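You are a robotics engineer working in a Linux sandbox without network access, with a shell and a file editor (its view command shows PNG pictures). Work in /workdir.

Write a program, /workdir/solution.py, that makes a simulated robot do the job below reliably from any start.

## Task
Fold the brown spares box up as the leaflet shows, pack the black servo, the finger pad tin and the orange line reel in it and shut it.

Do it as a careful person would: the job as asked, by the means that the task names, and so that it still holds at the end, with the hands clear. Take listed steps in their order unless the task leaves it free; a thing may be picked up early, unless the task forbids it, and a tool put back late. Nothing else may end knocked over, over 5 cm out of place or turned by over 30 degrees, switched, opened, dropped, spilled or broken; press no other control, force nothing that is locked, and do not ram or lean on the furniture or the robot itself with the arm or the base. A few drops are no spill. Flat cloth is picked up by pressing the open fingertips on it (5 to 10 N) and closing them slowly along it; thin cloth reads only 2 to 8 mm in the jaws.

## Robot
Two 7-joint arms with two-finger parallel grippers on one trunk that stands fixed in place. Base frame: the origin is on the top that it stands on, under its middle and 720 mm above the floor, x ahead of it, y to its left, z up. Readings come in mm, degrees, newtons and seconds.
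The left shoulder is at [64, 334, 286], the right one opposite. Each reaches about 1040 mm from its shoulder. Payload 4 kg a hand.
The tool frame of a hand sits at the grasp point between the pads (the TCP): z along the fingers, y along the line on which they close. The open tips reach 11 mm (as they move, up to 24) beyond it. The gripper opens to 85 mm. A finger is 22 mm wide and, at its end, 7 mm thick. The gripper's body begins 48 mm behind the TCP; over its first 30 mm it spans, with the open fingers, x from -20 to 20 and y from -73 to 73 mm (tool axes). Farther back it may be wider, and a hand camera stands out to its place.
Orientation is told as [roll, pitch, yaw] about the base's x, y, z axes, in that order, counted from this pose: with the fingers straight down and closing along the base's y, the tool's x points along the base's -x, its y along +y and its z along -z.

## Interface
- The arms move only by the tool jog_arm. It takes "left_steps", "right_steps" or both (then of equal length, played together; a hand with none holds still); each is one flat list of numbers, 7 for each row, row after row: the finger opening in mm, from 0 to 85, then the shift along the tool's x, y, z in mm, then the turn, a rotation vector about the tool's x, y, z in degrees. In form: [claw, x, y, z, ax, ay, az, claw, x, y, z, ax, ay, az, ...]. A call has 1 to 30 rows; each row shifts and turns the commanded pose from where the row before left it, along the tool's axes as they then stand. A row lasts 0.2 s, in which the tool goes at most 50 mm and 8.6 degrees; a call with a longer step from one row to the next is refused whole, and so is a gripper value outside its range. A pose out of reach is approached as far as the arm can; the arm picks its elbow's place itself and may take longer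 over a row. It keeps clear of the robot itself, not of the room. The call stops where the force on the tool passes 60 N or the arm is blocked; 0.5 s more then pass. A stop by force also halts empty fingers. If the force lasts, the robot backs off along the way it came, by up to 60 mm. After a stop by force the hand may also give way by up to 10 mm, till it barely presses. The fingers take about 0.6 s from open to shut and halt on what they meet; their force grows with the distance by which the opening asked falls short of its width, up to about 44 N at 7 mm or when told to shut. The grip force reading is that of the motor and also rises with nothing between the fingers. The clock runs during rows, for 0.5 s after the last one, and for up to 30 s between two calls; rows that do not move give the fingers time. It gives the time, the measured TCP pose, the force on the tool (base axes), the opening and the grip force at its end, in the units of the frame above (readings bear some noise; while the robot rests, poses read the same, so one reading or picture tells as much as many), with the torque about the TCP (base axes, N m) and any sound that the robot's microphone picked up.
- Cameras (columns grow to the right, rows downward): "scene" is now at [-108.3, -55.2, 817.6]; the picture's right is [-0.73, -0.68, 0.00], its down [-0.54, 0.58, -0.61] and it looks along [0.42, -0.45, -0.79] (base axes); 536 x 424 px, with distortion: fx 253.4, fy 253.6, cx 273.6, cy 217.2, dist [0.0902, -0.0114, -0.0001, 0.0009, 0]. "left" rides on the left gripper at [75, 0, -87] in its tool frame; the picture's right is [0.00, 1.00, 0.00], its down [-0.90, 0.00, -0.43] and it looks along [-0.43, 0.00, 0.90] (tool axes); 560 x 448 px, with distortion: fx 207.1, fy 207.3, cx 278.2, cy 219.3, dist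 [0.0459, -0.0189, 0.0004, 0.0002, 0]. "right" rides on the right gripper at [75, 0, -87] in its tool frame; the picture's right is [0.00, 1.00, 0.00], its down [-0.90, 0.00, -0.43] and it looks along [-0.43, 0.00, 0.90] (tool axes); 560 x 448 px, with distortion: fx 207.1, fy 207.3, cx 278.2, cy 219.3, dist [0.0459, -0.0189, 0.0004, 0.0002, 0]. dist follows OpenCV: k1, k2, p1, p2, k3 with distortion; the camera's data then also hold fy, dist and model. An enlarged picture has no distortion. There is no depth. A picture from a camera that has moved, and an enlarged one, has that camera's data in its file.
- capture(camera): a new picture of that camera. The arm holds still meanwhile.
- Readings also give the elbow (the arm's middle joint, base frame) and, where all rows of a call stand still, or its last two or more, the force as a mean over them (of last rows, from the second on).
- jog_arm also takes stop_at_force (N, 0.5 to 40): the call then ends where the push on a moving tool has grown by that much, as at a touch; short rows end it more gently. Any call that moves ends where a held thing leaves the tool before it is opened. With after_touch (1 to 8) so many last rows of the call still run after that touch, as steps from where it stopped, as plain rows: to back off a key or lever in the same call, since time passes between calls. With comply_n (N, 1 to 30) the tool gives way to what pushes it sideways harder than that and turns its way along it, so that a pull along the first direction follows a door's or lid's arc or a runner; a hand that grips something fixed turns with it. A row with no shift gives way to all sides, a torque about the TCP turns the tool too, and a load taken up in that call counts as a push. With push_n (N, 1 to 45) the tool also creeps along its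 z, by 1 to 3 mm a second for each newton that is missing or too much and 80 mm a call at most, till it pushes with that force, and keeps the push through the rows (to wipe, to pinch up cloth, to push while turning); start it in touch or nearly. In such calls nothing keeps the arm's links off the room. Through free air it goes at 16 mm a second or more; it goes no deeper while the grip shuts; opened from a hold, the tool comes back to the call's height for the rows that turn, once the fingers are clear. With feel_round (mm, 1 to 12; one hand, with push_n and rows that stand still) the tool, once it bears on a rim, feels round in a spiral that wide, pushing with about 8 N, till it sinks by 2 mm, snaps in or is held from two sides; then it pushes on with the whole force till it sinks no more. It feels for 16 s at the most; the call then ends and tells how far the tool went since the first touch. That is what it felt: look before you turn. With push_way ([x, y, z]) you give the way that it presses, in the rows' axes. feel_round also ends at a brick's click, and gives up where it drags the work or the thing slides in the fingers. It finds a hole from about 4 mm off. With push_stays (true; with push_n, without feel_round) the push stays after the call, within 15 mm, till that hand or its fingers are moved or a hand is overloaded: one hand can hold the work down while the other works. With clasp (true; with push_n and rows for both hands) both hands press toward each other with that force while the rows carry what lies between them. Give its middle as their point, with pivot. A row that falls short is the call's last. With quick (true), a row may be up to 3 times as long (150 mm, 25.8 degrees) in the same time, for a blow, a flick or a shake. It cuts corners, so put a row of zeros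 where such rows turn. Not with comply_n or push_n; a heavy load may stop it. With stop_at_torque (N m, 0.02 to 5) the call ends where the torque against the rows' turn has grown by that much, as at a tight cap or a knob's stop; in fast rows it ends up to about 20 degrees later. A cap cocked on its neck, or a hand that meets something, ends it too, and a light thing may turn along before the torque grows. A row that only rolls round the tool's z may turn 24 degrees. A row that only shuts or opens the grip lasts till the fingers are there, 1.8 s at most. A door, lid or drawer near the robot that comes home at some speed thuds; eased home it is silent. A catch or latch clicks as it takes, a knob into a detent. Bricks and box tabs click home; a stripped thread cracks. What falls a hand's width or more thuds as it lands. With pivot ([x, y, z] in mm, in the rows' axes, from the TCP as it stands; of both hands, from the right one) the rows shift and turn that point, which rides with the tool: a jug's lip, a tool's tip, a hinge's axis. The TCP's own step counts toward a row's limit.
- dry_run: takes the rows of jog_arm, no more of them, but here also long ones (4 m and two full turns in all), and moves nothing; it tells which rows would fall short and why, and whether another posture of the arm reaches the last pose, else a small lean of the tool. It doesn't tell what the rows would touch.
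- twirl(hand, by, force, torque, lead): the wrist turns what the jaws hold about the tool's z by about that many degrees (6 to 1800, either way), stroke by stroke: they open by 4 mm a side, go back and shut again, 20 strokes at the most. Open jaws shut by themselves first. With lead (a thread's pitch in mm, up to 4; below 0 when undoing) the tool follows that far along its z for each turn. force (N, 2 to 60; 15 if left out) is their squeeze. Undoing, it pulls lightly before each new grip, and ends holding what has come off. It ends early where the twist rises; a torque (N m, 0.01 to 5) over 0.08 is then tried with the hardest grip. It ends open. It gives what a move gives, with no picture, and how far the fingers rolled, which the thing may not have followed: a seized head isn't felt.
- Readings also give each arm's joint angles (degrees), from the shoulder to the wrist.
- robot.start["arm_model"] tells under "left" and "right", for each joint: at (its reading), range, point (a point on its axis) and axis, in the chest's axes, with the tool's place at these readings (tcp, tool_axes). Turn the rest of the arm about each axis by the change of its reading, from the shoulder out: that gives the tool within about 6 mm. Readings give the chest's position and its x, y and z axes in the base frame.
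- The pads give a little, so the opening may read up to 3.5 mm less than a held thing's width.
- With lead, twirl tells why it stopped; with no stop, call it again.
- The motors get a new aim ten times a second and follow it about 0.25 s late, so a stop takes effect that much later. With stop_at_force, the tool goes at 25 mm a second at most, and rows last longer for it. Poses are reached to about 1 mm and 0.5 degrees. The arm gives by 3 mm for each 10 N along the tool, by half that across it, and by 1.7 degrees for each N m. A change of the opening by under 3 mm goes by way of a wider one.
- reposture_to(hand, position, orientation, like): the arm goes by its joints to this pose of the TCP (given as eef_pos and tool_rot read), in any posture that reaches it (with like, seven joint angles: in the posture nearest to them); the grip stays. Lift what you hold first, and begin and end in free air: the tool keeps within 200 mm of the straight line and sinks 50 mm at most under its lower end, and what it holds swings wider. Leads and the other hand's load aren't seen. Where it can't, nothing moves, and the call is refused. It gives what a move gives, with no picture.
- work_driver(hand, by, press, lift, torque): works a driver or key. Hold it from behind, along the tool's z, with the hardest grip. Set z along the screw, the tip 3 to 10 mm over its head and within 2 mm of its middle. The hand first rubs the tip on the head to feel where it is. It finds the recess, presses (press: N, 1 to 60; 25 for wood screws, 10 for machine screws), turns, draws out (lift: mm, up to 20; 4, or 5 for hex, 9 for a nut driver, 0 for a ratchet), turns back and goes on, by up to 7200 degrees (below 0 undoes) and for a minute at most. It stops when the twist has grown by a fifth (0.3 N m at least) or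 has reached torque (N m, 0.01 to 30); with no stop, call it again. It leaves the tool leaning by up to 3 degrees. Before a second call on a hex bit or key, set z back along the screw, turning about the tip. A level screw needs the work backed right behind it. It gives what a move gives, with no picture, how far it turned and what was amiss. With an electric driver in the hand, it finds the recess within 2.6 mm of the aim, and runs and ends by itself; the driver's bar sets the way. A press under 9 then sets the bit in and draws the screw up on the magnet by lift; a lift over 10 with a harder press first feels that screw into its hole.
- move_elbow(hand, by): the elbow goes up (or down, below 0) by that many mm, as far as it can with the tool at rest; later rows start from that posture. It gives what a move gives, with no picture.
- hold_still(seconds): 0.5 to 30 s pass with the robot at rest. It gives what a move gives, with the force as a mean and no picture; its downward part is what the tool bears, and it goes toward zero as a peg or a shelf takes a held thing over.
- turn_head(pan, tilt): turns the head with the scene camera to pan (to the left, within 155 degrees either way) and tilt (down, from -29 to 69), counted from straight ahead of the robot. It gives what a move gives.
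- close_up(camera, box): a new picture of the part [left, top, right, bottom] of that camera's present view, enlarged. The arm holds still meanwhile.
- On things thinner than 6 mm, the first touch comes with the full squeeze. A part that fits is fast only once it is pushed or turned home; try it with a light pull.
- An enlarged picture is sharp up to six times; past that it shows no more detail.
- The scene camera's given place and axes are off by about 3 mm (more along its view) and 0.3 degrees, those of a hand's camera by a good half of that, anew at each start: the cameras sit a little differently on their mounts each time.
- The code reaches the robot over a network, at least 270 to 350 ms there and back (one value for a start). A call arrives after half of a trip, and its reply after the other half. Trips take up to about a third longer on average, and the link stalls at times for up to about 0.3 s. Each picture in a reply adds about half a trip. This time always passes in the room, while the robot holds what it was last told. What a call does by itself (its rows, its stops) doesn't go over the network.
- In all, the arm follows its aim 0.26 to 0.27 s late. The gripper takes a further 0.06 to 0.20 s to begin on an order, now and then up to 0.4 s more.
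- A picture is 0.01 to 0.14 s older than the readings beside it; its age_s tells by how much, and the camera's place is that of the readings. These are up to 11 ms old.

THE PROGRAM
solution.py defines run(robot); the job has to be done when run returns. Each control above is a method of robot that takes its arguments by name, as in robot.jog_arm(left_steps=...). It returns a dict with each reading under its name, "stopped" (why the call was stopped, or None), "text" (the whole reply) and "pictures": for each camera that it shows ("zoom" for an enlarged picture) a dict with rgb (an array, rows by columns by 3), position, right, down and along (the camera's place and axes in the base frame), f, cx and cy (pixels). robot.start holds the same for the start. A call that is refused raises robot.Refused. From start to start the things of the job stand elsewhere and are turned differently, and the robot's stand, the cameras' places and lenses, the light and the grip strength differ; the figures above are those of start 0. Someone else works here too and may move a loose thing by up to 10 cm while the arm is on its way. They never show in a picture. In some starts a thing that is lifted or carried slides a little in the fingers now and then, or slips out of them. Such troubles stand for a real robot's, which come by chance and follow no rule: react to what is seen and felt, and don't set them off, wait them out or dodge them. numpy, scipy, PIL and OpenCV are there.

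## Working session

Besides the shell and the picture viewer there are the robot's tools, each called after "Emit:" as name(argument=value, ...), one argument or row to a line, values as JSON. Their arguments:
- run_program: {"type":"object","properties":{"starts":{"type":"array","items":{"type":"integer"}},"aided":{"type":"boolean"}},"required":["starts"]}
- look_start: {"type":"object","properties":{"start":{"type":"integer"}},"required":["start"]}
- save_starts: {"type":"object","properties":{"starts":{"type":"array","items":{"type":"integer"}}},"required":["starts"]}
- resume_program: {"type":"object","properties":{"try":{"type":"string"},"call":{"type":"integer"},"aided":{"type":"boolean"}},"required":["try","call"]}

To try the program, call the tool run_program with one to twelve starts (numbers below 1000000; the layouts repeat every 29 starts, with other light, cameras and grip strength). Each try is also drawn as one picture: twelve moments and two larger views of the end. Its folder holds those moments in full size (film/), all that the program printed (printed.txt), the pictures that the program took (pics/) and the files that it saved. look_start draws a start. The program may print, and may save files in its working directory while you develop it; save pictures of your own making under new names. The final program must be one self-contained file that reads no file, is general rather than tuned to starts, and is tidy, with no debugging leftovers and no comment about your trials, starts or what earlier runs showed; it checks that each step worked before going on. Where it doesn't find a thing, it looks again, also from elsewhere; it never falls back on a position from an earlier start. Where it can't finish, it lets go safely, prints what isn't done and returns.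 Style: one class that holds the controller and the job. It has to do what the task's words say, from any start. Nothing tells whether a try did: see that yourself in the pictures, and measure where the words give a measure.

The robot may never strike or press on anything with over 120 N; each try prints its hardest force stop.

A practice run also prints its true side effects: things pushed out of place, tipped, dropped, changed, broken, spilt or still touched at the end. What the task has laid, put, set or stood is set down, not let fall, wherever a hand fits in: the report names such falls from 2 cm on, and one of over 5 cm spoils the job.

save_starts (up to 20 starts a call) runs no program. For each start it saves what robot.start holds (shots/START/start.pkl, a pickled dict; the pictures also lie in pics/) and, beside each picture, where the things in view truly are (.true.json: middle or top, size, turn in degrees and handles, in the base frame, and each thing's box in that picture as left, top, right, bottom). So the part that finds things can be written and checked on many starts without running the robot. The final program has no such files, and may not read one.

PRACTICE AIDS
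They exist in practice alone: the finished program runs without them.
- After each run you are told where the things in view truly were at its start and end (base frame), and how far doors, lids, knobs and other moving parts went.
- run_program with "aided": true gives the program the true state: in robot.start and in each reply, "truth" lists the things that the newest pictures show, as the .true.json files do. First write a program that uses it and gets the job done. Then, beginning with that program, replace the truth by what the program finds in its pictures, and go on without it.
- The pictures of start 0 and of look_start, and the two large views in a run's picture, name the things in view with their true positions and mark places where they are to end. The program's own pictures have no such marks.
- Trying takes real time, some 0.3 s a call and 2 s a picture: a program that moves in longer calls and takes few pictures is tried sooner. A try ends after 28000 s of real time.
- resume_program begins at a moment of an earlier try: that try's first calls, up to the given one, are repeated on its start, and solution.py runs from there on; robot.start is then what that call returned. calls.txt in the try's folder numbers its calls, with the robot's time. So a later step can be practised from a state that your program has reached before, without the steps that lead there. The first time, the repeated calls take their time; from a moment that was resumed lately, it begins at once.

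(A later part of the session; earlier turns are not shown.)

Emit:
run_program(
  starts=[0,22,10,15,1,3,9,21],
  aided=true,
)

```text
start 0: the program ran to its end; ended at 734 s after 266 calls; force stops 1, the hardest at 72 N; side effects: none; picture: runs/047_start0/film.png
truly, at the start (base frame, mm): brown spares box middle [274.0, -395.0, 2.0], turned 76.0 degrees; black servo middle [477.0, -571.0, 10.0], turned -32.0 degrees; brown spares box inside top [272.0, -394.0, 3.0], turned 76.0 degrees; finger pad tin middle [426.0, -644.0, 10.0], turned 170.0 degrees; orange line reel middle [608.0, -422.0, 10.0], turned 155.0 degrees; leaflet middle [529.0, -107.0, 133.0], turned -44.0 degrees; brown spares box left side middle [247.0, -507.0, 2.0], turned to 0.0 degrees (shut 90.0, open 0.0); brown spares box left front ear middle [366.0, -536.0, 2.0], turned to -0.0 degrees (shut 90.0, open 0.0); brown spares box right side middle [301.0, -282.0, 2.0], turned to 0.0 degrees (shut 90.0, open 0.0); brown spares box left back ear middle [130.0, -479.0, 2.0], turned to 0.0 degrees (shut 90.0, open 0.0); brown spares box right front ear middle [420.0, -311.0, 2.0], turned to -0.0 degrees (shut 90.0, open 0.0); brown spares box right back ear middle [184.0, -253.0, 2.0], turned to 0.0 degrees (shut 90.0, open 0.0)
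truly, at the end (base frame, mm): brown spares box middle [460.0, -382.0, 2.0], turned 66.0 degrees; black servo middle [548.0, -698.0, 10.0], turned -32.0 degrees; brown spares box inside top [459.0, -381.0, 3.0], turned 66.0 degrees; finger pad tin middle [426.0, -644.0, 10.0], turned 170.0 degrees; orange line reel middle [761.0, -490.0, 10.0], turned 165.0 degrees; brown spares box right lid wing middle [284.0, -187.0, 2.0], turned to 0.0 degrees (shut 90.0, open 0.0); brown spares box left side middle [422.0, -468.0, 26.0], turned to 84.0 degrees (shut 90.0, open 0.0); brown spares box lid flap middle [142.0, -240.0, 2.0], turned to 0.0 degrees (shut 90.0, open 0.0); brown spares box left back ear middle [338.0, -403.0, 29.0], turned to 69.3 degrees (shut 90.0, open 0.0); brown spares box left lid wing middle [197.0, -381.0, 2.0], turned to 0.2 degrees (shut 90.0, open 0.0); brown spares box left front ear middle [520.0, -480.0, 29.0], turned to 86.8 degrees (shut 90.0, open 0.0); brown spares box lid middle [243.0, -286.0, 2.0], turned to -0.0 degrees (shut 90.0, open 0.0); brown spares box back wall middle [349.0, -333.0, 2.0], turned to 0.0 degrees (shut 90.0, open 0.0); leaflet middle [529.0, -107.0, 133.0], turned -44.0 degrees; brown spares box inner wall middle [558.0, -426.0, 59.0], turned to 71.9 degrees (shut 90.0, open 0.0); brown spares box right back ear middle [400.0, -283.0, 28.0], turned to 86.3 degrees (shut 90.0, open 0.0)
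truly, parts that move: brown spares box left side turns from 90 (shut) to 0 (open) degrees: 0 at the start, 0 to 160.5 on the way, 84 at the end; brown spares box left front ear turns from 90 (shut) to 0 (open) degrees: -0 at the start, -75.8 to 153.9 on the way, 86.8 at the end; brown spares box right side turns from 90 (shut) to 0 (open) degrees: 0 at the start, -0.1 to 160.9 on the way, 84.6 at the end; brown spares box left back ear turns from 90 (shut) to 0 (open) degrees: 0 at the start, -75.8 to 153.4 on the way, 69.3 at the end; brown spares box right front ear turns from 90 (shut) to 0 (open) degrees: -0 at the start, -77.3 to 150.2 on the way, 84.8 at the end; brown spares box right back ear turns from 90 (shut) to 0 (open) degrees: 0 at the start, -77.2 to 153.5 on the way, 86.3 at the end; brown spares box wall top turns from 90 (shut) to 0 (open) degrees: -0 at the start, -0 to 51.2 on the way, 26.3 at the end; brown spares box inner wall turns from 90 (shut) to 0 (open) degrees: 0 at the start, 0 to 124.6 on the way, 71.9 at the end
end 733.5 ['left back ear'] setbacks 4

start 22: the program ran to its end; ended at 632 s after 257 calls; force stops 0; side effects: kit servo was dropped, not set down; black servo was let fall 5 cm into its place; picture: runs/047_start22/film.png
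truly, at the start (base frame, mm): brown spares box middle [302.0, -366.0, 2.0], turned 64.0 degrees; black servo middle [438.0, -623.0, 10.0], turned 22.0 degrees; brown spares box inside top [300.0, -366.0, 3.0], turned 64.0 degrees; finger pad tin middle [540.0, -514.0, 10.0], turned -79.0 degrees; orange line reel middle [651.0, -454.0, 10.0], turned 101.0 degrees; brown spares box right front ear middle [463.0, -317.0, 2.0], turned to -0.0 degrees (shut 90.0, open 0.0); leaflet middle [569.0, -141.0, 133.0], turned -48.0 degrees; brown spares box wall top middle [436.0, -433.0, 2.0], turned to -0.0 degrees (shut 90.0, open 0.0); brown spares box inner wall middle [460.0, -445.0, 2.0], turned to 0.0 degrees (shut 90.0, open 0.0); brown spares box front wall middle [411.0, -420.0, 2.0], turned to -0.0 degrees (shut 90.0, open 0.0); brown spares box right side middle [354.0, -262.0, 2.0], turned to 0.0 degrees (shut 90.0, open 0.0); brown spares box left front ear middle [360.0, -525.0, 2.0], turned to -0.0 degrees (shut 90.0, open 0.0); brown spares box left side middle [250.0, -470.0, 2.0], turned to 0.0 degrees (shut 90.0, open 0.0); brown spares box right back ear middle [245.0, -209.0, 2.0], turned to 0.0 degrees (shut 90.0, open 0.0); brown spares box back wall middle [193.0, -312.0, 2.0], turned to -0.0 degrees (shut 90.0, open 0.0); tape roll middle [330.0, 259.0, 562.0], turned -45.0 degrees
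truly, at the end (base frame, mm): brown spares box middle [434.0, -399.0, 2.0], turned 61.0 degrees; black servo middle [532.0, -752.0, 10.0], turned -40.0 degrees; brown spares box inside top [433.0, -398.0, 3.0], turned 61.0 degrees; finger pad tin middle [588.0, -730.0, 10.0], turned -79.0 degrees; orange line reel middle [762.0, -518.0, 10.0], turned 110.0 degrees; brown spares box right lid wing middle [265.0, -209.0, 20.0], turned to 101.4 degrees (shut 90.0, open 0.0); brown spares box lid flap middle [130.0, -229.0, 2.0], turned to 0.3 degrees (shut 90.0, open 0.0); brown spares box left side middle [390.0, -480.0, 26.0], turned to 88.9 degrees (shut 90.0, open 0.0); brown spares box lid middle [227.0, -284.0, 2.0], turned to 0.1 degrees (shut 90.0, open 0.0); brown spares box left back ear middle [313.0, -407.0, 27.0], turned to 70.3 degrees (shut 90.0, open 0.0); brown spares box wall top middle [516.0, -445.0, 51.0], turned to 85.2 degrees (shut 90.0, open 0.0); brown spares box inner wall middle [513.0, -443.0, 27.0], turned to 93.9 degrees (shut 90.0, open 0.0); brown spares box front wall middle [519.0, -446.0, 26.0], turned to 89.4 degrees (shut 90.0, open 0.0); brown spares box right back ear middle [382.0, -297.0, 26.0], turned to 85.4 degrees (shut 90.0, open 0.0); brown spares box left lid wing middle [173.0, -375.0, 2.0], turned to 0.1 degrees (shut 90.0, open 0.0); brown spares box back wall middle [329.0, -340.0, 2.0], turned to -0.1 degrees (shut 90.0, open 0.0)
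truly, parts that move: brown spares box right front ear turns from 90 (shut) to 0 (open) degrees: -0 at the start, -76.8 to 156.1 on the way, 89.6 at the end; brown spares box wall top turns from 90 (shut) to 0 (open) degrees: -0 at the start, -0 to 89 on the way, 85.2 at the end; brown spares box inner wall turns from 90 (shut) to 0 (open) degrees: 0 at the start, 0 to 109.6 on the way, 93.9 at the end; brown spares box front wall turns from 90 (shut) to 0 (open) degrees: -0 at the start, -0.1 to 90.9 on the way, 89.4 at the end; brown spares box right side turns from 90 (shut) to 0 (open) degrees: 0 at the start, 0 to 160.8 on the way, 89.5 at the end; brown spares box left front ear turns from 90 (shut) to 0 (open) degrees: -0 at the start, -77.2 to 157.1 on the way, 89.6 at the end; brown spares box left side turns from 90 (shut) to 0 (open) degrees: 0 at the start, 0 to 160.9 on the way, 88.9 at the end; brown spares box right back ear turns from 90 (shut) to 0 (open) degrees: 0 at the start, -76.8 to 151.1 on the way, 85.4 at the end
end 632.2 ['right lid wing'] setbacks 4

start 10: the program ran to its end; ended at 548 s after 191 calls; force stops 2, the hardest at 72 N; side effects: none; picture: runs/047_start10/film.png
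truly, at the start (base frame, mm): brown spares box middle [298.0, -388.0, 2.0], turned 56.0 degrees; black servo middle [426.0, -625.0, 10.0], turned -110.0 degrees; brown spares box inside top [297.0, -387.0, 3.0], turned 56.0 degrees; finger pad tin middle [485.0, -560.0, 10.0], turned 134.0 degrees; orange line reel middle [632.0, -613.0, 10.0], turned 91.0 degrees; leaflet middle [479.0, -60.0, 133.0], turned -50.0 degrees; brown spares box right front ear middle [464.0, -359.0, 2.0], turned to -0.0 degrees (shut 90.0, open 0.0); brown spares box right side middle [362.0, -291.0, 2.0], turned to 0.0 degrees (shut 90.0, open 0.0); brown spares box wall top middle [422.0, -470.0, 2.0], turned to -0.0 degrees (shut 90.0, open 0.0); brown spares box front wall middle [399.0, -455.0, 2.0], turned to -0.0 degrees (shut 90.0, open 0.0); brown spares box inner wall middle [445.0, -485.0, 2.0], turned to 0.0 degrees (shut 90.0, open 0.0); brown spares box right back ear middle [262.0, -224.0, 2.0], turned to 0.0 degrees (shut 90.0, open 0.0); brown spares box left front ear middle [336.0, -552.0, 2.0], turned to -0.0 degrees (shut 90.0, open 0.0); brown spares box back wall middle [197.0, -320.0, 2.0], turned to -0.0 degrees (shut 90.0, open 0.0); brown spares box left side middle [234.0, -484.0, 2.0], turned to 0.0 degrees (shut 90.0, open 0.0); brown spares box right lid wing middle [156.0, -166.0, 2.0], turned to 0.0 degrees (shut 90.0, open 0.0)
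truly, at the end (base frame, mm): brown spares box middle [467.0, -395.0, 2.0], turned 61.0 degrees; black servo middle [490.0, -731.0, 10.0], turned -121.0 degrees; brown spares box inside top [465.0, -394.0, 3.0], turned 61.0 degrees; finger pad tin middle [730.0, -580.0, 10.0], turned 144.0 degrees; orange line reel middle [609.0, -729.0, 10.0], turned 91.0 degrees; brown spares box left side middle [421.0, -477.0, 26.0], turned to 84.9 degrees (shut 90.0, open 0.0); brown spares box lid flap middle [162.0, -225.0, 2.0], turned to 0.0 degrees (shut 90.0, open 0.0); brown spares box right lid wing middle [308.0, -185.0, 2.0], turned to 0.0 degrees (shut 90.0, open 0.0); brown spares box left back ear middle [344.0, -404.0, 28.0], turned to 70.7 degrees (shut 90.0, open 0.0); leaflet middle [479.0, -60.0, 133.0], turned -50.0 degrees; brown spares box left front ear middle [518.0, -497.0, 29.0], turned to 87.4 degrees (shut 90.0, open 0.0); brown spares box left lid wing middle [205.0, -370.0, 2.0], turned to 0.0 degrees (shut 90.0, open 0.0); brown spares box lid middle [259.0, -279.0, 2.0], turned to -0.0 degrees (shut 90.0, open 0.0); brown spares box back wall middle [361.0, -336.0, 2.0], turned to 0.0 degrees (shut 90.0, open 0.0); brown spares box inner wall middle [560.0, -447.0, 60.0], turned to 38.1 degrees (shut 90.0, open 0.0); brown spares box wall top middle [577.0, -456.0, 43.0], turned to 55.1 degrees (shut 90.0, open 0.0)
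truly, parts that move: brown spares box right front ear turns from 90 (shut) to 0 (open) degrees: -0 at the start, -77.3 to 153.8 on the way, 87 at the end; brown spares box right side turns from 90 (shut) to 0 (open) degrees: 0 at the start, 0 to 160.9 on the way, 84.8 at the end; brown spares box wall top turns from 90 (shut) to 0 (open) degrees: -0 at the start, -0 to 97.1 on the way, 55.1 at the end; brown spares box front wall turns from 90 (shut) to 0 (open) degrees: -0 at the start, -0.1 to 90.9 on the way, 50.4 at the end; brown spares box inner wall turns from 90 (shut) to 0 (open) degrees: 0 at the start, 0 to 68 on the way, 38.1 at the end; brown spares box right back ear turns from 90 (shut) to 0 (open) degrees: 0 at the start, -77.3 to 150.9 on the way, 84.8 at the end; brown spares box left front ear turns from 90 (shut) to 0 (open) degrees: -0 at the start, -77.8 to 154.6 on the way, 87.4 at the end; brown spares box back wall turns from 90 (shut) to 0 (open) degrees: -0 at the start, -0 to 0.4 on the way, 0 at the end
end 547.4 ['left back ear'] setbacks 4

start 15: the program ran to its end; ended at 679 s after 257 calls; force stops 2, the hardest at 68 N; side effects: none; picture: runs/047_start15/film.png
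truly, at the start (base frame, mm): brown spares box middle [242.0, -196.0, 2.0], turned 78.0 degrees; black servo middle [244.0, -458.0, 10.0], turned -44.0 degrees; brown spares box inside top [240.0, -196.0, 3.0], turned 78.0 degrees; finger pad tin middle [419.0, -571.0, 10.0], turned 59.0 degrees; orange line reel middle [443.0, -476.0, 10.0], turned 94.0 degrees; leaflet middle [425.0, 27.0, 133.0], turned -45.0 degrees; brown spares box right front ear middle [386.0, -108.0, 2.0], turned to -0.0 degrees (shut 90.0, open 0.0); brown spares box right side middle [266.0, -82.0, 2.0], turned to 0.0 degrees (shut 90.0, open 0.0); brown spares box inner wall middle [415.0, -233.0, 2.0], turned to 0.0 degrees (shut 90.0, open 0.0); brown spares box wall top middle [388.0, -227.0, 2.0], turned to -0.0 degrees (shut 90.0, open 0.0); brown spares box left front ear middle [337.0, -335.0, 2.0], turned to -0.0 degrees (shut 90.0, open 0.0); brown spares box front wall middle [360.0, -221.0, 2.0], turned to -0.0 degrees (shut 90.0, open 0.0); brown spares box right back ear middle [148.0, -57.0, 2.0], turned to 0.0 degrees (shut 90.0, open 0.0); brown spares box left side middle [218.0, -310.0, 2.0], turned to 0.0 degrees (shut 90.0, open 0.0); brown spares box back wall middle [123.0, -171.0, 2.0], turned to -0.0 degrees (shut 90.0, open 0.0); brown spares box right lid wing middle [29.0, -42.0, 2.0], turned to 0.0 degrees (shut 90.0, open 0.0)
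truly, at the end (base frame, mm): brown spares box middle [518.0, -355.0, 2.0], turned 70.0 degrees; black servo middle [458.0, -668.0, 10.0], turned -31.0 degrees; brown spares box inside top [516.0, -354.0, 3.0], turned 70.0 degrees; finger pad tin middle [371.0, -610.0, 10.0], turned 58.0 degrees; orange line reel middle [582.0, -670.0, 10.0], turned 95.0 degrees; leaflet middle [425.0, 27.0, 133.0], turned -45.0 degrees; brown spares box left side middle [485.0, -443.0, 26.0], turned to 84.8 degrees (shut 90.0, open 0.0); brown spares box right lid wing middle [329.0, -172.0, 2.0], turned to 0.0 degrees (shut 90.0, open 0.0); brown spares box lid flap middle [191.0, -234.0, 2.0], turned to 0.0 degrees (shut 90.0, open 0.0); brown spares box left back ear middle [397.0, -383.0, 28.0], turned to 68.1 degrees (shut 90.0, open 0.0); brown spares box left front ear middle [586.0, -449.0, 29.0], turned to 83.8 degrees (shut 90.0, open 0.0); brown spares box lid middle [295.0, -272.0, 2.0], turned to -0.0 degrees (shut 90.0, open 0.0); brown spares box left lid wing middle [255.0, -371.0, 2.0], turned to 0.1 degrees (shut 90.0, open 0.0); brown spares box inner wall middle [618.0, -392.0, 60.0], turned to 38.9 degrees (shut 90.0, open 0.0); brown spares box wall top middle [637.0, -399.0, 43.0], turned to 54.6 degrees (shut 90.0, open 0.0); brown spares box front wall middle [623.0, -394.0, 21.0], turned to 50.3 degrees (shut 90.0, open 0.0)
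truly, parts that move: brown spares box right front ear turns from 90 (shut) to 0 (open) degrees: -0 at the start, -72.9 to 157.4 on the way, 88.7 at the end; brown spares box right side turns from 90 (shut) to 0 (open) degrees: 0 at the start, -0.1 to 159.4 on the way, 85.4 at the end; brown spares box inner wall turns from 90 (shut) to 0 (open) degrees: 0 at the start, 0 to 68.4 on the way, 38.9 at the end; brown spares box wall top turns from 90 (shut) to 0 (open) degrees: -0 at the start, -0 to 97.2 on the way, 54.6 at the end; brown spares box left front ear turns from 90 (shut) to 0 (open) degrees: -0 at the start, -77.4 to 148.5 on the way, 83.8 at the end; brown spares box front wall turns from 90 (shut) to 0 (open) degrees: -0 at the start, -0.1 to 90.8 on the way, 50.3 at the end; brown spares box right back ear turns from 90 (shut) to 0 (open) degrees: 0 at the start, -66.9 to 149.3 on the way, 83.9 at the end; brown spares box left side turns from 90 (shut) to 0 (open) degrees: 0 at the start, 0 to 160.9 on the way, 84.8 at the end
end 679.0 ['left back ear'] setbacks 4

start 1: the program ran to its end; ended at 737 s after 272 calls; force stops 3, the hardest at 66 N; side effects: none; picture: runs/047_start1/film.png
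truly, at the start (base frame, mm): brown spares box middle [182.0, 86.0, 2.0], turned 17.0 degrees; black servo middle [147.0, -233.0, 10.0], turned -152.0 degrees; brown spares box inside top [182.0, 87.0, 3.0], turned 17.0 degrees; finger pad tin middle [56.0, -216.0, 10.0], turned -157.0 degrees; orange line reel middle [272.0, -225.0, 10.0], turned 97.0 degrees; brown spares box right front ear middle [328.0, 1.0, 2.0], turned to -0.0 degrees (shut 90.0, open 0.0); brown spares box inner wall middle [232.0, -84.0, 2.0], turned to 0.0 degrees (shut 90.0, open 0.0); brown spares box wall top middle [225.0, -57.0, 2.0], turned to -0.0 degrees (shut 90.0, open 0.0); brown spares box front wall middle [217.0, -31.0, 2.0], turned to -0.0 degrees (shut 90.0, open 0.0); leaflet middle [523.0, 153.0, 133.0], turned -92.0 degrees; brown spares box right side middle [294.0, 119.0, 2.0], turned to 0.0 degrees (shut 90.0, open 0.0); brown spares box left front ear middle [106.0, -65.0, 2.0], turned to -0.0 degrees (shut 90.0, open 0.0); brown spares box right back ear middle [259.0, 234.0, 2.0], turned to 0.0 degrees (shut 90.0, open 0.0); brown spares box left side middle [71.0, 52.0, 2.0], turned to 0.0 degrees (shut 90.0, open 0.0); brown spares box back wall middle [148.0, 202.0, 2.0], turned to -0.0 degrees (shut 90.0, open 0.0)
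truly, at the end (base frame, mm): brown spares box middle [397.0, -212.0, 2.0], turned 38.0 degrees; black servo middle [368.0, 469.0, 10.0], turned -151.0 degrees; brown spares box inside top [396.0, -210.0, 3.0], turned 38.0 degrees; finger pad tin middle [9.0, -191.0, 10.0], turned 174.0 degrees; orange line reel middle [553.0, -522.0, 10.0], turned -143.0 degrees; leaflet middle [523.0, 153.0, 133.0], turned -92.0 degrees; brown spares box left front ear middle [405.0, -328.0, 29.0], turned to 83.9 degrees (shut 90.0, open 0.0); brown spares box wall top middle [476.0, -313.0, 43.0], turned to 29.1 degrees (shut 90.0, open 0.0); brown spares box inner wall middle [463.0, -296.0, 58.0], turned to 70.7 degrees (shut 90.0, open 0.0); brown spares box front wall middle [466.0, -300.0, 21.0], turned to 51.2 degrees (shut 90.0, open 0.0); brown spares box right lid wing middle [332.0, 43.0, 2.0], turned to 0.1 degrees (shut 90.0, open 0.0); brown spares box left side middle [323.0, -270.0, 26.0], turned to 84.6 degrees (shut 90.0, open 0.0); brown spares box right front ear middle [505.0, -245.0, 29.0], turned to 90.5 degrees (shut 90.0, open 0.0); brown spares box lid flap middle [182.0, 63.0, 2.0], turned to 0.0 degrees (shut 90.0, open 0.0); brown spares box lid middle [251.0, -25.0, 2.0], turned to -0.1 degrees (shut 90.0, open 0.0); brown spares box right side middle [471.0, -154.0, 26.0], turned to 84.7 degrees (shut 90.0, open 0.0)
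truly, parts that move: brown spares box right front ear turns from 90 (shut) to 0 (open) degrees: -0 at the start, -77.7 to 160.1 on the way, 90.5 at the end; brown spares box inner wall turns from 90 (shut) to 0 (open) degrees: 0 at the start, 0 to 121.5 on the way, 70.7 at the end; brown spares box wall top turns from 90 (shut) to 0 (open) degrees: -0 at the start, -0 to 53.4 on the way, 29.1 at the end; brown spares box front wall turns from 90 (shut) to 0 (open) degrees: -0 at the start, -0 to 91.8 on the way, 51.2 at the end; brown spares box right side turns from 90 (shut) to 0 (open) degrees: 0 at the start, 0 to 161 on the way, 84.7 at the end; brown spares box left front ear turns from 90 (shut) to 0 (open) degrees: -0 at the start, -77.5 to 148.9 on the way, 83.9 at the end; brown spares box right back ear turns from 90 (shut) to 0 (open) degrees: 0 at the start, -77.6 to 149.6 on the way, 84.2 at the end; brown spares box left side turns from 90 (shut) to 0 (open) degrees: 0 at the start, 0 to 160.9 on the way, 84.6 at the end
end 736.9 ['left front ear'] setbacks 4

start 3: the program ran to its end; ended at 642 s after 219 calls; force stops 2, the hardest at 61 N; side effects: none; picture: runs/047_start3/film.png
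truly, at the start (base frame, mm): brown spares box middle [233.0, 197.0, 2.0], turned -5.0 degrees; black servo middle [169.0, -198.0, 10.0], turned 165.0 degrees; brown spares box inside top [233.0, 199.0, 3.0], turned -5.0 degrees; finger pad tin middle [261.0, -74.0, 10.0], turned -125.0 degrees; orange line reel middle [399.0, -44.0, 10.0], turned 27.0 degrees; leaflet middle [490.0, 226.0, 133.0], turned -90.0 degrees; brown spares box right lid wing middle [359.0, 428.0, 2.0], turned to 0.0 degrees (shut 90.0, open 0.0); brown spares box right back ear middle [358.0, 308.0, 2.0], turned to 0.0 degrees (shut 90.0, open 0.0); brown spares box right front ear middle [338.0, 65.0, 2.0], turned to -0.0 degrees (shut 90.0, open 0.0); brown spares box right side middle [348.0, 187.0, 2.0], turned to 0.0 degrees (shut 90.0, open 0.0); brown spares box lid middle [253.0, 434.0, 2.0], turned to 0.0 degrees (shut 90.0, open 0.0); brown spares box back wall middle [243.0, 318.0, 2.0], turned to -0.0 degrees (shut 90.0, open 0.0); brown spares box inner wall middle [218.0, 21.0, 2.0], turned to 0.0 degrees (shut 90.0, open 0.0); brown spares box lid flap middle [262.0, 545.0, 2.0], turned to 0.0 degrees (shut 90.0, open 0.0); brown spares box wall top middle [220.0, 49.0, 2.0], turned to -0.0 degrees (shut 90.0, open 0.0); brown spares box front wall middle [223.0, 76.0, 2.0], turned to -0.0 degrees (shut 90.0, open 0.0)
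truly, at the end (base frame, mm): brown spares box middle [398.0, -182.0, 2.0], turned 53.0 degrees; black servo middle [396.0, 559.0, 10.0], turned 177.0 degrees; brown spares box inside top [397.0, -181.0, 3.0], turned 53.0 degrees; finger pad tin middle [219.0, -402.0, 10.0], turned 145.0 degrees; orange line reel middle [585.0, 557.0, 10.0], turned -84.0 degrees; leaflet middle [490.0, 226.0, 133.0], turned -90.0 degrees; brown spares box left front ear middle [434.0, -291.0, 29.0], turned to 87.7 degrees (shut 90.0, open 0.0); brown spares box left side middle [341.0, -257.0, 26.0], turned to 83.8 degrees (shut 90.0, open 0.0); brown spares box inner wall middle [484.0, -247.0, 59.0], turned to 71.6 degrees (shut 90.0, open 0.0); brown spares box wall top middle [500.0, -259.0, 43.0], turned to 25.0 degrees (shut 90.0, open 0.0); brown spares box front wall middle [487.0, -250.0, 21.0], turned to 51.7 degrees (shut 90.0, open 0.0); brown spares box left back ear middle [275.0, -174.0, 29.0], turned to 68.4 degrees (shut 90.0, open 0.0); brown spares box right front ear middle [514.0, -189.0, 29.0], turned to 84.7 degrees (shut 90.0, open 0.0); brown spares box right lid wing middle [272.0, 49.0, 2.0], turned to 0.1 degrees (shut 90.0, open 0.0); brown spares box right side middle [455.0, -107.0, 26.0], turned to 84.6 degrees (shut 90.0, open 0.0); brown spares box back wall middle [302.0, -108.0, 2.0], turned to 0.0 degrees (shut 90.0, open 0.0)
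truly, parts that move: brown spares box right lid wing turns from 90 (shut) to 0 (open) degrees: 0 at the start, 0 to 0.1 on the way, 0.1 at the end; brown spares box right back ear turns from 90 (shut) to 0 (open) degrees: 0 at the start, -77 to 161.6 on the way, 91.1 at the end; brown spares box right front ear turns from 90 (shut) to 0 (open) degrees: -0 at the start, -77.1 to 149.4 on the way, 84.7 at the end; brown spares box right side turns from 90 (shut) to 0 (open) degrees: 0 at the start, -0.1 to 160.8 on the way, 84.6 at the end; brown spares box lid turns from 90 (shut) to 0 (open) degrees: 0 at the start, -0.3 to 0.1 on the way, -0 at the end; brown spares box back wall turns from 90 (shut) to 0 (open) degrees: -0 at the start, -0.3 to 4.7 on the way, 0 at the end; brown spares box inner wall turns from 90 (shut) to 0 (open) degrees: 0 at the start, 0 to 125 on the way, 71.6 at the end; brown spares box lid flap turns from 90 (shut) to 0 (open) degrees: 0 at the start, 0 to 0 on the way, 0 at the end
end 641.7 ['left back ear'] setbacks 4

start 9: the program ran to its end; ended at 1040 s after 394 calls; force stops 1, the hardest at 61 N; side effects: none; picture: runs/047_start9/film.png
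truly, at the start (base frame, mm): brown spares box middle [156.0, 147.0, 2.0], turned 4.0 degrees; black servo middle [157.0, -128.0, 10.0], turned 74.0 degrees; brown spares box inside top [156.0, 148.0, 3.0], turned 4.0 degrees; finger pad tin middle [223.0, -304.0, 10.0], turned 34.0 degrees; orange line reel middle [295.0, -130.0, 10.0], turned -84.0 degrees; leaflet middle [506.0, 189.0, 133.0], turned -93.0 degrees; brown spares box right front ear middle [280.0, 32.0, 2.0], turned to -0.0 degrees (shut 90.0, open 0.0); brown spares box right side middle [272.0, 154.0, 2.0], turned to 0.0 degrees (shut 90.0, open 0.0); brown spares box front wall middle [164.0, 26.0, 2.0], turned to -0.0 degrees (shut 90.0, open 0.0); brown spares box wall top middle [166.0, -2.0, 2.0], turned to -0.0 degrees (shut 90.0, open 0.0); brown spares box inner wall middle [167.0, -30.0, 2.0], turned to 0.0 degrees (shut 90.0, open 0.0); brown spares box right back ear middle [264.0, 274.0, 2.0], turned to 0.0 degrees (shut 90.0, open 0.0); brown spares box back wall middle [149.0, 268.0, 2.0], turned to -0.0 degrees (shut 90.0, open 0.0); brown spares box left front ear middle [48.0, 17.0, 2.0], turned to -0.0 degrees (shut 90.0, open 0.0); brown spares box left side middle [40.0, 139.0, 2.0], turned to 0.0 degrees (shut 90.0, open 0.0)
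truly, at the end (base frame, mm): brown spares box middle [390.0, -172.0, 2.0], turned 52.0 degrees; black servo middle [516.0, 532.0, 10.0], turned 119.0 degrees; brown spares box inside top [388.0, -171.0, 3.0], turned 52.0 degrees; finger pad tin middle [11.0, -160.0, 10.0], turned 44.0 degrees; orange line reel middle [402.0, 501.0, 10.0], turned -94.0 degrees; leaflet middle [506.0, 189.0, 133.0], turned -93.0 degrees; brown spares box left front ear middle [423.0, -280.0, 28.0], turned to 91.8 degrees (shut 90.0, open 0.0); brown spares box left side middle [332.0, -246.0, 26.0], turned to 85.5 degrees (shut 90.0, open 0.0); brown spares box inner wall middle [485.0, -246.0, 58.0], turned to 67.0 degrees (shut 90.0, open 0.0); brown spares box wall top middle [497.0, -255.0, 37.0], turned to 24.5 degrees (shut 90.0, open 0.0); brown spares box front wall middle [481.0, -243.0, 18.0], turned to 40.5 degrees (shut 90.0, open 0.0); brown spares box right lid wing middle [264.0, 59.0, 2.0], turned to 0.1 degrees (shut 90.0, open 0.0); brown spares box right front ear middle [503.0, -178.0, 29.0], turned to 89.3 degrees (shut 90.0, open 0.0); brown spares box left back ear middle [266.0, -163.0, 28.0], turned to 67.3 degrees (shut 90.0, open 0.0); brown spares box right side middle [447.0, -98.0, 26.0], turned to 84.8 degrees (shut 90.0, open 0.0); brown spares box back wall middle [293.0, -98.0, 2.0], turned to 0.0 degrees (shut 90.0, open 0.0)
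truly, parts that move: brown spares box right front ear turns from 90 (shut) to 0 (open) degrees: -0 at the start, -77.9 to 157.4 on the way, 89.3 at the end; brown spares box right side turns from 90 (shut) to 0 (open) degrees: 0 at the start, 0 to 161 on the way, 84.8 at the end; brown spares box front wall turns from 90 (shut) to 0 (open) degrees: -0 at the start, -0 to 91.5 on the way, 40.5 at the end; brown spares box wall top turns from 90 (shut) to 0 (open) degrees: -0 at the start, -0 to 52.6 on the way, 24.5 at the end; brown spares box inner wall turns from 90 (shut) to 0 (open) degrees: 0 at the start, 0 to 123.9 on the way, 67 at the end; brown spares box right back ear turns from 90 (shut) to 0 (open) degrees: 0 at the start, -77.9 to 148.9 on the way, 83.2 at the end; brown spares box back wall turns from 90 (shut) to 0 (open) degrees: -0 at the start, -0.5 to 5 on the way, 0 at the end; brown spares box left front ear turns from 90 (shut) to 0 (open) degrees: -0 at the start, -77.7 to 161.7 on the way, 91.8 at the end
end 1039.9 ['left back ear'] setbacks 4

start 21: the program ran to its end; ended at 976 s after 366 calls; force stops 0; side effects: none; picture: runs/047_start21/film.png
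truly, at the start (base frame, mm): brown spares box middle [180.0, 138.0, 2.0], turned 10.0 degrees; black servo middle [204.0, -116.0, 10.0], turned -159.0 degrees; brown spares box inside top [180.0, 139.0, 3.0], turned 10.0 degrees; finger pad tin middle [377.0, -39.0, 10.0], turned -118.0 degrees; orange line reel middle [377.0, -118.0, 10.0], turned 75.0 degrees; leaflet middle [468.0, 263.0, 133.0], turned -83.0 degrees; brown spares box right side middle [295.0, 158.0, 2.0], turned to 0.0 degrees (shut 90.0, open 0.0); brown spares box right front ear middle [316.0, 38.0, 2.0], turned to -0.0 degrees (shut 90.0, open 0.0); brown spares box right back ear middle [273.0, 277.0, 2.0], turned to 0.0 degrees (shut 90.0, open 0.0); brown spares box inner wall middle [211.0, -36.0, 2.0], turned to 0.0 degrees (shut 90.0, open 0.0); brown spares box wall top middle [207.0, -9.0, 2.0], turned to -0.0 degrees (shut 90.0, open 0.0); brown spares box front wall middle [202.0, 18.0, 2.0], turned to -0.0 degrees (shut 90.0, open 0.0); brown spares box back wall middle [159.0, 257.0, 2.0], turned to -0.0 degrees (shut 90.0, open 0.0)
truly, at the end (base frame, mm): brown spares box wall top middle [341.0, -260.0, 51.0], turned to 87.4 degrees (shut 90.0, open 0.0); brown spares box front wall middle [342.0, -264.0, 26.0], turned to 89.4 degrees (shut 90.0, open 0.0); brown spares box inner wall middle [340.0, -257.0, 27.0], turned to 91.8 degrees (shut 90.0, open 0.0); brown spares box lid flap middle [339.0, -252.0, 28.0], turned to 86.3 degrees (shut 90.0, open 0.0); brown spares box right side middle [412.0, -150.0, 26.0], turned to 89.8 degrees (shut 90.0, open 0.0); brown spares box right lid wing middle [403.0, -148.0, 30.0], turned to 98.6 degrees (shut 90.0, open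 0.0); brown spares box lid middle [320.0, -162.0, 49.0], turned to 93.4 degrees (shut 90.0, open 0.0); brown spares box left lid wing middle [239.0, -182.0, 30.0], turned to 98.6 degrees (shut 90.0, open 0.0); brown spares box left side middle [232.0, -188.0, 26.0], turned to 89.4 degrees (shut 90.0, open 0.0); brown spares box back wall middle [302.0, -73.0, 26.0], turned to 87.5 degrees (shut 90.0, open 0.0); leaflet middle [468.0, 263.0, 133.0], turned -83.0 degrees
truly, parts that move: brown spares box right side turns from 90 (shut) to 0 (open) degrees: 0 at the start, 0 to 161.1 on the way, 89.8 at the end; brown spares box right front ear turns from 90 (shut) to 0 (open) degrees: -0 at the start, -78.3 to 158.3 on the way, 89.6 at the end; brown spares box right back ear turns from 90 (shut) to 0 (open) degrees: 0 at the start, -78.3 to 151.1 on the way, 89.4 at the end; brown spares box inner wall turns from 90 (shut) to 0 (open) degrees: 0 at the start, 0 to 109.4 on the way, 91.8 at the end; brown spares box wall top turns from 90 (shut) to 0 (open) degrees: -0 at the start, -0 to 97.3 on the way, 87.4 at the end; brown spares box front wall turns from 90 (shut) to 0 (open) degrees: -0 at the start, -0.1 to 90.8 on the way, 89.4 at the end; brown spares box back wall turns from 90 (shut) to 0 (open) degrees: -0 at the start, -0.3 to 90.5 on the way, 87.5 at the end; brown spares box left front ear turns from 90 (shut) to 0 (open) degrees: -0 at the start, -77.9 to 151.5 on the way, 89.6 at the end
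end 975.4 ['lid'] setbacks 2
```

```bash
cd /workdir; for s in 0 22 10 15 1 3 9 21; do echo "== $s"; grep -E "setback|STOP|KEY|   in |Trace" runs/047_start$s/log.txt | cut -c1-170; done
```

```text
== 0
   in check_grip < carry < carry < park < clear_way < slide_to
9 50   . setback: the black servo is not in the hand: |  | box [2. 4.] -0.7  
98 STOP jog_arm stopped in row 9 (right hand): the force on the tool changed by as much as was asked; the commanded pose now l
109 STOP jog_arm stopped in row 11 (right hand): the force on the tool changed by as much as was asked; the commanded pose now 
   in fold
189 505   . setback: the front wall did not stay folded: |  
   in must_move < lift_off < roll_front < fold
246 663   . setback: a move ended early (out of reach): |  
262 STOP jog_arm stopped in row 2 (right hand): the force on the tool passed its limit at 72 N (the readings are from after the
   in must_move < home < roll_front < fold
262 723   . setback: a move ended early (stopped in row 2 (right hand): the force on the tool passed its limit at 72 N (the readings are from after the stop); the command
Not finished, as too many setbacks. Not folded: front wall, right lid wing, left lid wing, lid flap, back wall, lid. Not packed: black servo, finger pad tin, orange line 
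== 22
12 STOP jog_arm stopped in row 10 (right hand): the force on the tool changed by as much as was asked; the commanded pose now 
91 STOP jog_arm stopped in row 10 (right hand): the force on the tool changed by as much as was asked; the commanded pose now 
102 STOP jog_arm stopped in row 10 (right hand): the force on the tool changed by as much as was asked; the commanded pose now 
   in fold
180 470   . setback: the left lid wing did not stay folded: |  
   in fold
207 541   . setback: the left lid wing did not stay folded: |  
218 STOP jog_arm stopped in row 1 (right hand): the held thing left the tool; the commanded pose is now the measured one
   in must_move < bring < bring < carry < carry < park < clear_way < slide_to
218 580   . setback: a move ended early (stopped in row 1 (right hand): the held thing left the tool; the commanded pose is now the measured one): |  
   in seek_items
253 622   . setback: the black servo was not seen: |  
Not finished, as too many setbacks. Not folded: left lid wing, lid flap, back wall, lid. Not packed: black servo, finger pad tin, orange line reel.
== 10
14 STOP jog_arm stopped in row 10 (right hand): the force on the tool changed by as much as was asked; the commanded pose now 
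26 STOP jog_arm stopped in row 11 (right hand): the force on the tool changed by as much as was asked; the commanded pose now 
103 STOP jog_arm stopped in row 10 (right hand): the force on the tool changed by as much as was asked; the commanded pose now 
   in must_move < home < roll_front < fold
143 378   . setback: a move ended early (out of reach): | WT95 IW65 | box [  0. -11.] 1.3  
   in must_move < lift_off
144 380   . setback: a move ended early (out of reach): | RFE87 RS85 WT55 FW50 IW35 LFE87 LS85 | box [4. 6.] 1.3  
170 STOP jog_arm stopped in row 3 (right hand): the force on the tool passed its limit at 72 N (the readings are from after the
   in must_move < home < roll_front < fold
170 464   . setback: a move ended early (stopped in row 3 (right hand): the force on the tool passed its limit at 72 N (the readings are from after the stop); the command
188 STOP jog_arm stopped in row 3 (right hand): the force on the tool passed its limit at 71 N (the readings are from after the
   in must_move < home < roll_front < fold
188 538   . setback: a move ended early (stopped in row 3 (right hand): the force on the tool passed its limit at 71 N (the readings are from after the stop); the command
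Not finished, as too many setbacks. Not folded: front wall, right lid wing, left lid wing, lid flap, back wall, lid. Not packed: black servo, finger pad tin, orange line 
== 15
14 STOP jog_arm stopped in row 10 (right hand): the force on the tool changed by as much as was asked; the commanded pose now 
25 STOP jog_arm stopped in row 11 (right hand): the force on the tool changed by as much as was asked; the commanded pose now 
51 STOP jog_arm stopped in row 9 (right hand): the force on the tool changed by as much as was asked; the commanded pose now l
   in take_up < take_up < sweep_ear < fold
141 339   . setback: the hands cannot both reach the left back ear: |  
   in fold
221 546   . setback: the front wall did not stay folded: |  
237 STOP jog_arm stopped in row 3 (right hand): the force on the tool passed its limit at 67 N (the readings are from after the
   in must_move < home < roll_front < fold
237 610   . setback: a move ended early (stopped in row 3 (right hand): the force on the tool passed its limit at 67 N (the readings are from after the stop); the command
254 STOP jog_arm stopped in row 3 (right hand): the force on the tool passed its limit at 68 N (the readings are from after the
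   in must_move < home < roll_front < fold
254 670   . setback: a move ended early (stopped in row 3 (right hand): the force on the tool passed its limit at 68 N (the readings are from after the stop); the command
Not finished, as too many setbacks. Not folded: front wall, right lid wing, left lid wing, lid flap, back wall, lid. Not packed: black servo, finger pad tin, orange line 
== 1
15 STOP jog_arm stopped in row 8 (left hand): the force on the tool changed by as much as was asked; the commanded pose now li
30 STOP jog_arm stopped in row 10 (right hand): the force on the tool changed by as much as was asked; the commanded pose now 
51 STOP jog_arm stopped in row 10 (left hand): the force on the tool changed by as much as was asked; the commanded pose now l
   in fold
217 527   . setback: the front wall did not stay folded: |  
234 STOP jog_arm stopped in row 2 (right hand): the force on the tool passed its limit at 66 N (the readings are from after the
   in must_move < home < roll_front < fold
234 597   . setback: a move ended early (stopped in row 2 (right hand): the force on the tool passed its limit at 66 N (the readings are from after the stop); the command
252 STOP jog_arm stopped in row 3 (right hand): the force on the tool passed its limit at 63 N (the readings are from after the
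   in must_move < home < roll_front < fold
252 661   . setback: a move ended early (stopped in row 3 (right hand): the force on the tool passed its limit at 63 N (the readings are from after the stop); the command
269 STOP jog_arm stopped in row 3 (right hand): the force on the tool passed its limit at 66 N (the readings are from after the
   in must_move < home < roll_front < fold
269 729   . setback: a move ended early (stopped in row 3 (right hand): the force on the tool passed its limit at 66 N (the readings are from after the stop); the command
Not finished, as too many setbacks. Not folded: front wall, right lid wing, left lid wing, lid flap, back wall, lid. Not packed: black servo, finger pad tin, orange line 
== 3
13 STOP jog_arm stopped in row 11 (left hand): the force on the tool changed by as much as was asked; the commanded pose now l
29 STOP jog_arm stopped in row 10 (left hand): the force on the tool changed by as much as was asked; the commanded pose now l
116 STOP jog_arm stopped in row 10 (left hand): the force on the tool changed by as much as was asked; the commanded pose now l
171 STOP jog_arm stopped in row 3 (left hand): the force on the tool passed its limit at 60 N (the readings are from after the 
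   in must_move < home < roll_front < fold
171 452   . setback: a move ended early (stopped in row 3 (left hand): the force on the tool passed its limit at 60 N (the readings are from after the stop); the commande
199 STOP jog_arm stopped in row 5 (right hand): the force on the tool passed its limit at 61 N (the readings are from after the
   in must_move < roll_front < fold
199 550   . setback: a move ended early (stopped in row 5 (right hand): the force on the tool passed its limit at 61 N (the readings are from after the stop); the command
   in find_box < find_box < take_up < take_up < roll_front < fold
210 597   . setback: the box was not seen: | IW72 LS84 LFE88 
   in find_box < find_box
217 620   . setback: the box was not seen: |  
Not finished, as too many setbacks. Not folded: front wall, right lid wing, left lid wing, lid flap, back wall, lid. Not packed: black servo, finger pad tin, orange line 
== 9
15 STOP jog_arm stopped in row 10 (left hand): the force on the tool changed by as much as was asked; the commanded pose now l
27 STOP jog_arm stopped in row 11 (left hand): the force on the tool changed by as much as was asked; the commanded pose now l
   in fold
208 514   . setback: the front wall did not stay folded: |  
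   in fold
280 708   . setback: the front wall did not stay folded: |  
295 STOP jog_arm stopped in row 10 (left hand): the force on the tool changed by as much as was asked; the commanded pose now l
307 STOP jog_arm stopped in row 9 (left hand): the force on the tool changed by as much as was asked; the commanded pose now li
332 STOP jog_arm stopped in row 5 (right hand): the force on the tool passed its limit at 61 N (the readings are from after the
   in must_move < roll_front < fold
332 866   . setback: a move ended early (stopped in row 5 (right hand): the force on the tool passed its limit at 61 N (the readings are from after the stop); the command
   in fold
392 1028   . setback: the front wall did not stay folded: |  
Not finished, as too many setbacks. Not folded: front wall, right lid wing, left lid wing, lid flap, back wall, lid. Not packed: black servo, finger pad tin, orange line 
== 21
19 STOP jog_arm stopped in row 7 (left hand): the force on the tool changed by as much as was asked; the commanded pose now li
34 STOP jog_arm stopped in row 10 (left hand): the force on the tool changed by as much as was asked; the commanded pose now l
46 STOP jog_arm stopped in row 3 (left hand): the held thing left the tool; the commanded pose is now the measured one
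   in must_move < carry < carry < park < clear_way < slide_to
46 143   . setback: a move ended early (stopped in row 3 (left hand): the held thing left the tool; the commanded pose is now the measured one): |  
48 STOP jog_arm stopped in row 4 (left hand): the force on the tool changed by as much as was asked; the commanded pose now li
66 STOP jog_arm stopped in row 11 (left hand): the force on the tool changed by as much as was asked; the commanded pose now l
   in must_move < bring < bring < take_up < take_up < fold_flap < fold
248 655   . setback: a move ended early (out of reach): |  
283 STOP jog_arm stopped in row 10 (left hand): the force on the tool changed by as much as was asked; the commanded pose now l
299 STOP jog_arm stopped in row 9 (left hand): the force on the tool changed by as much as was asked; the commanded pose now li
312 STOP jog_arm stopped in row 10 (left hand): the force on the tool changed by as much as was asked; the commanded pose now l
```

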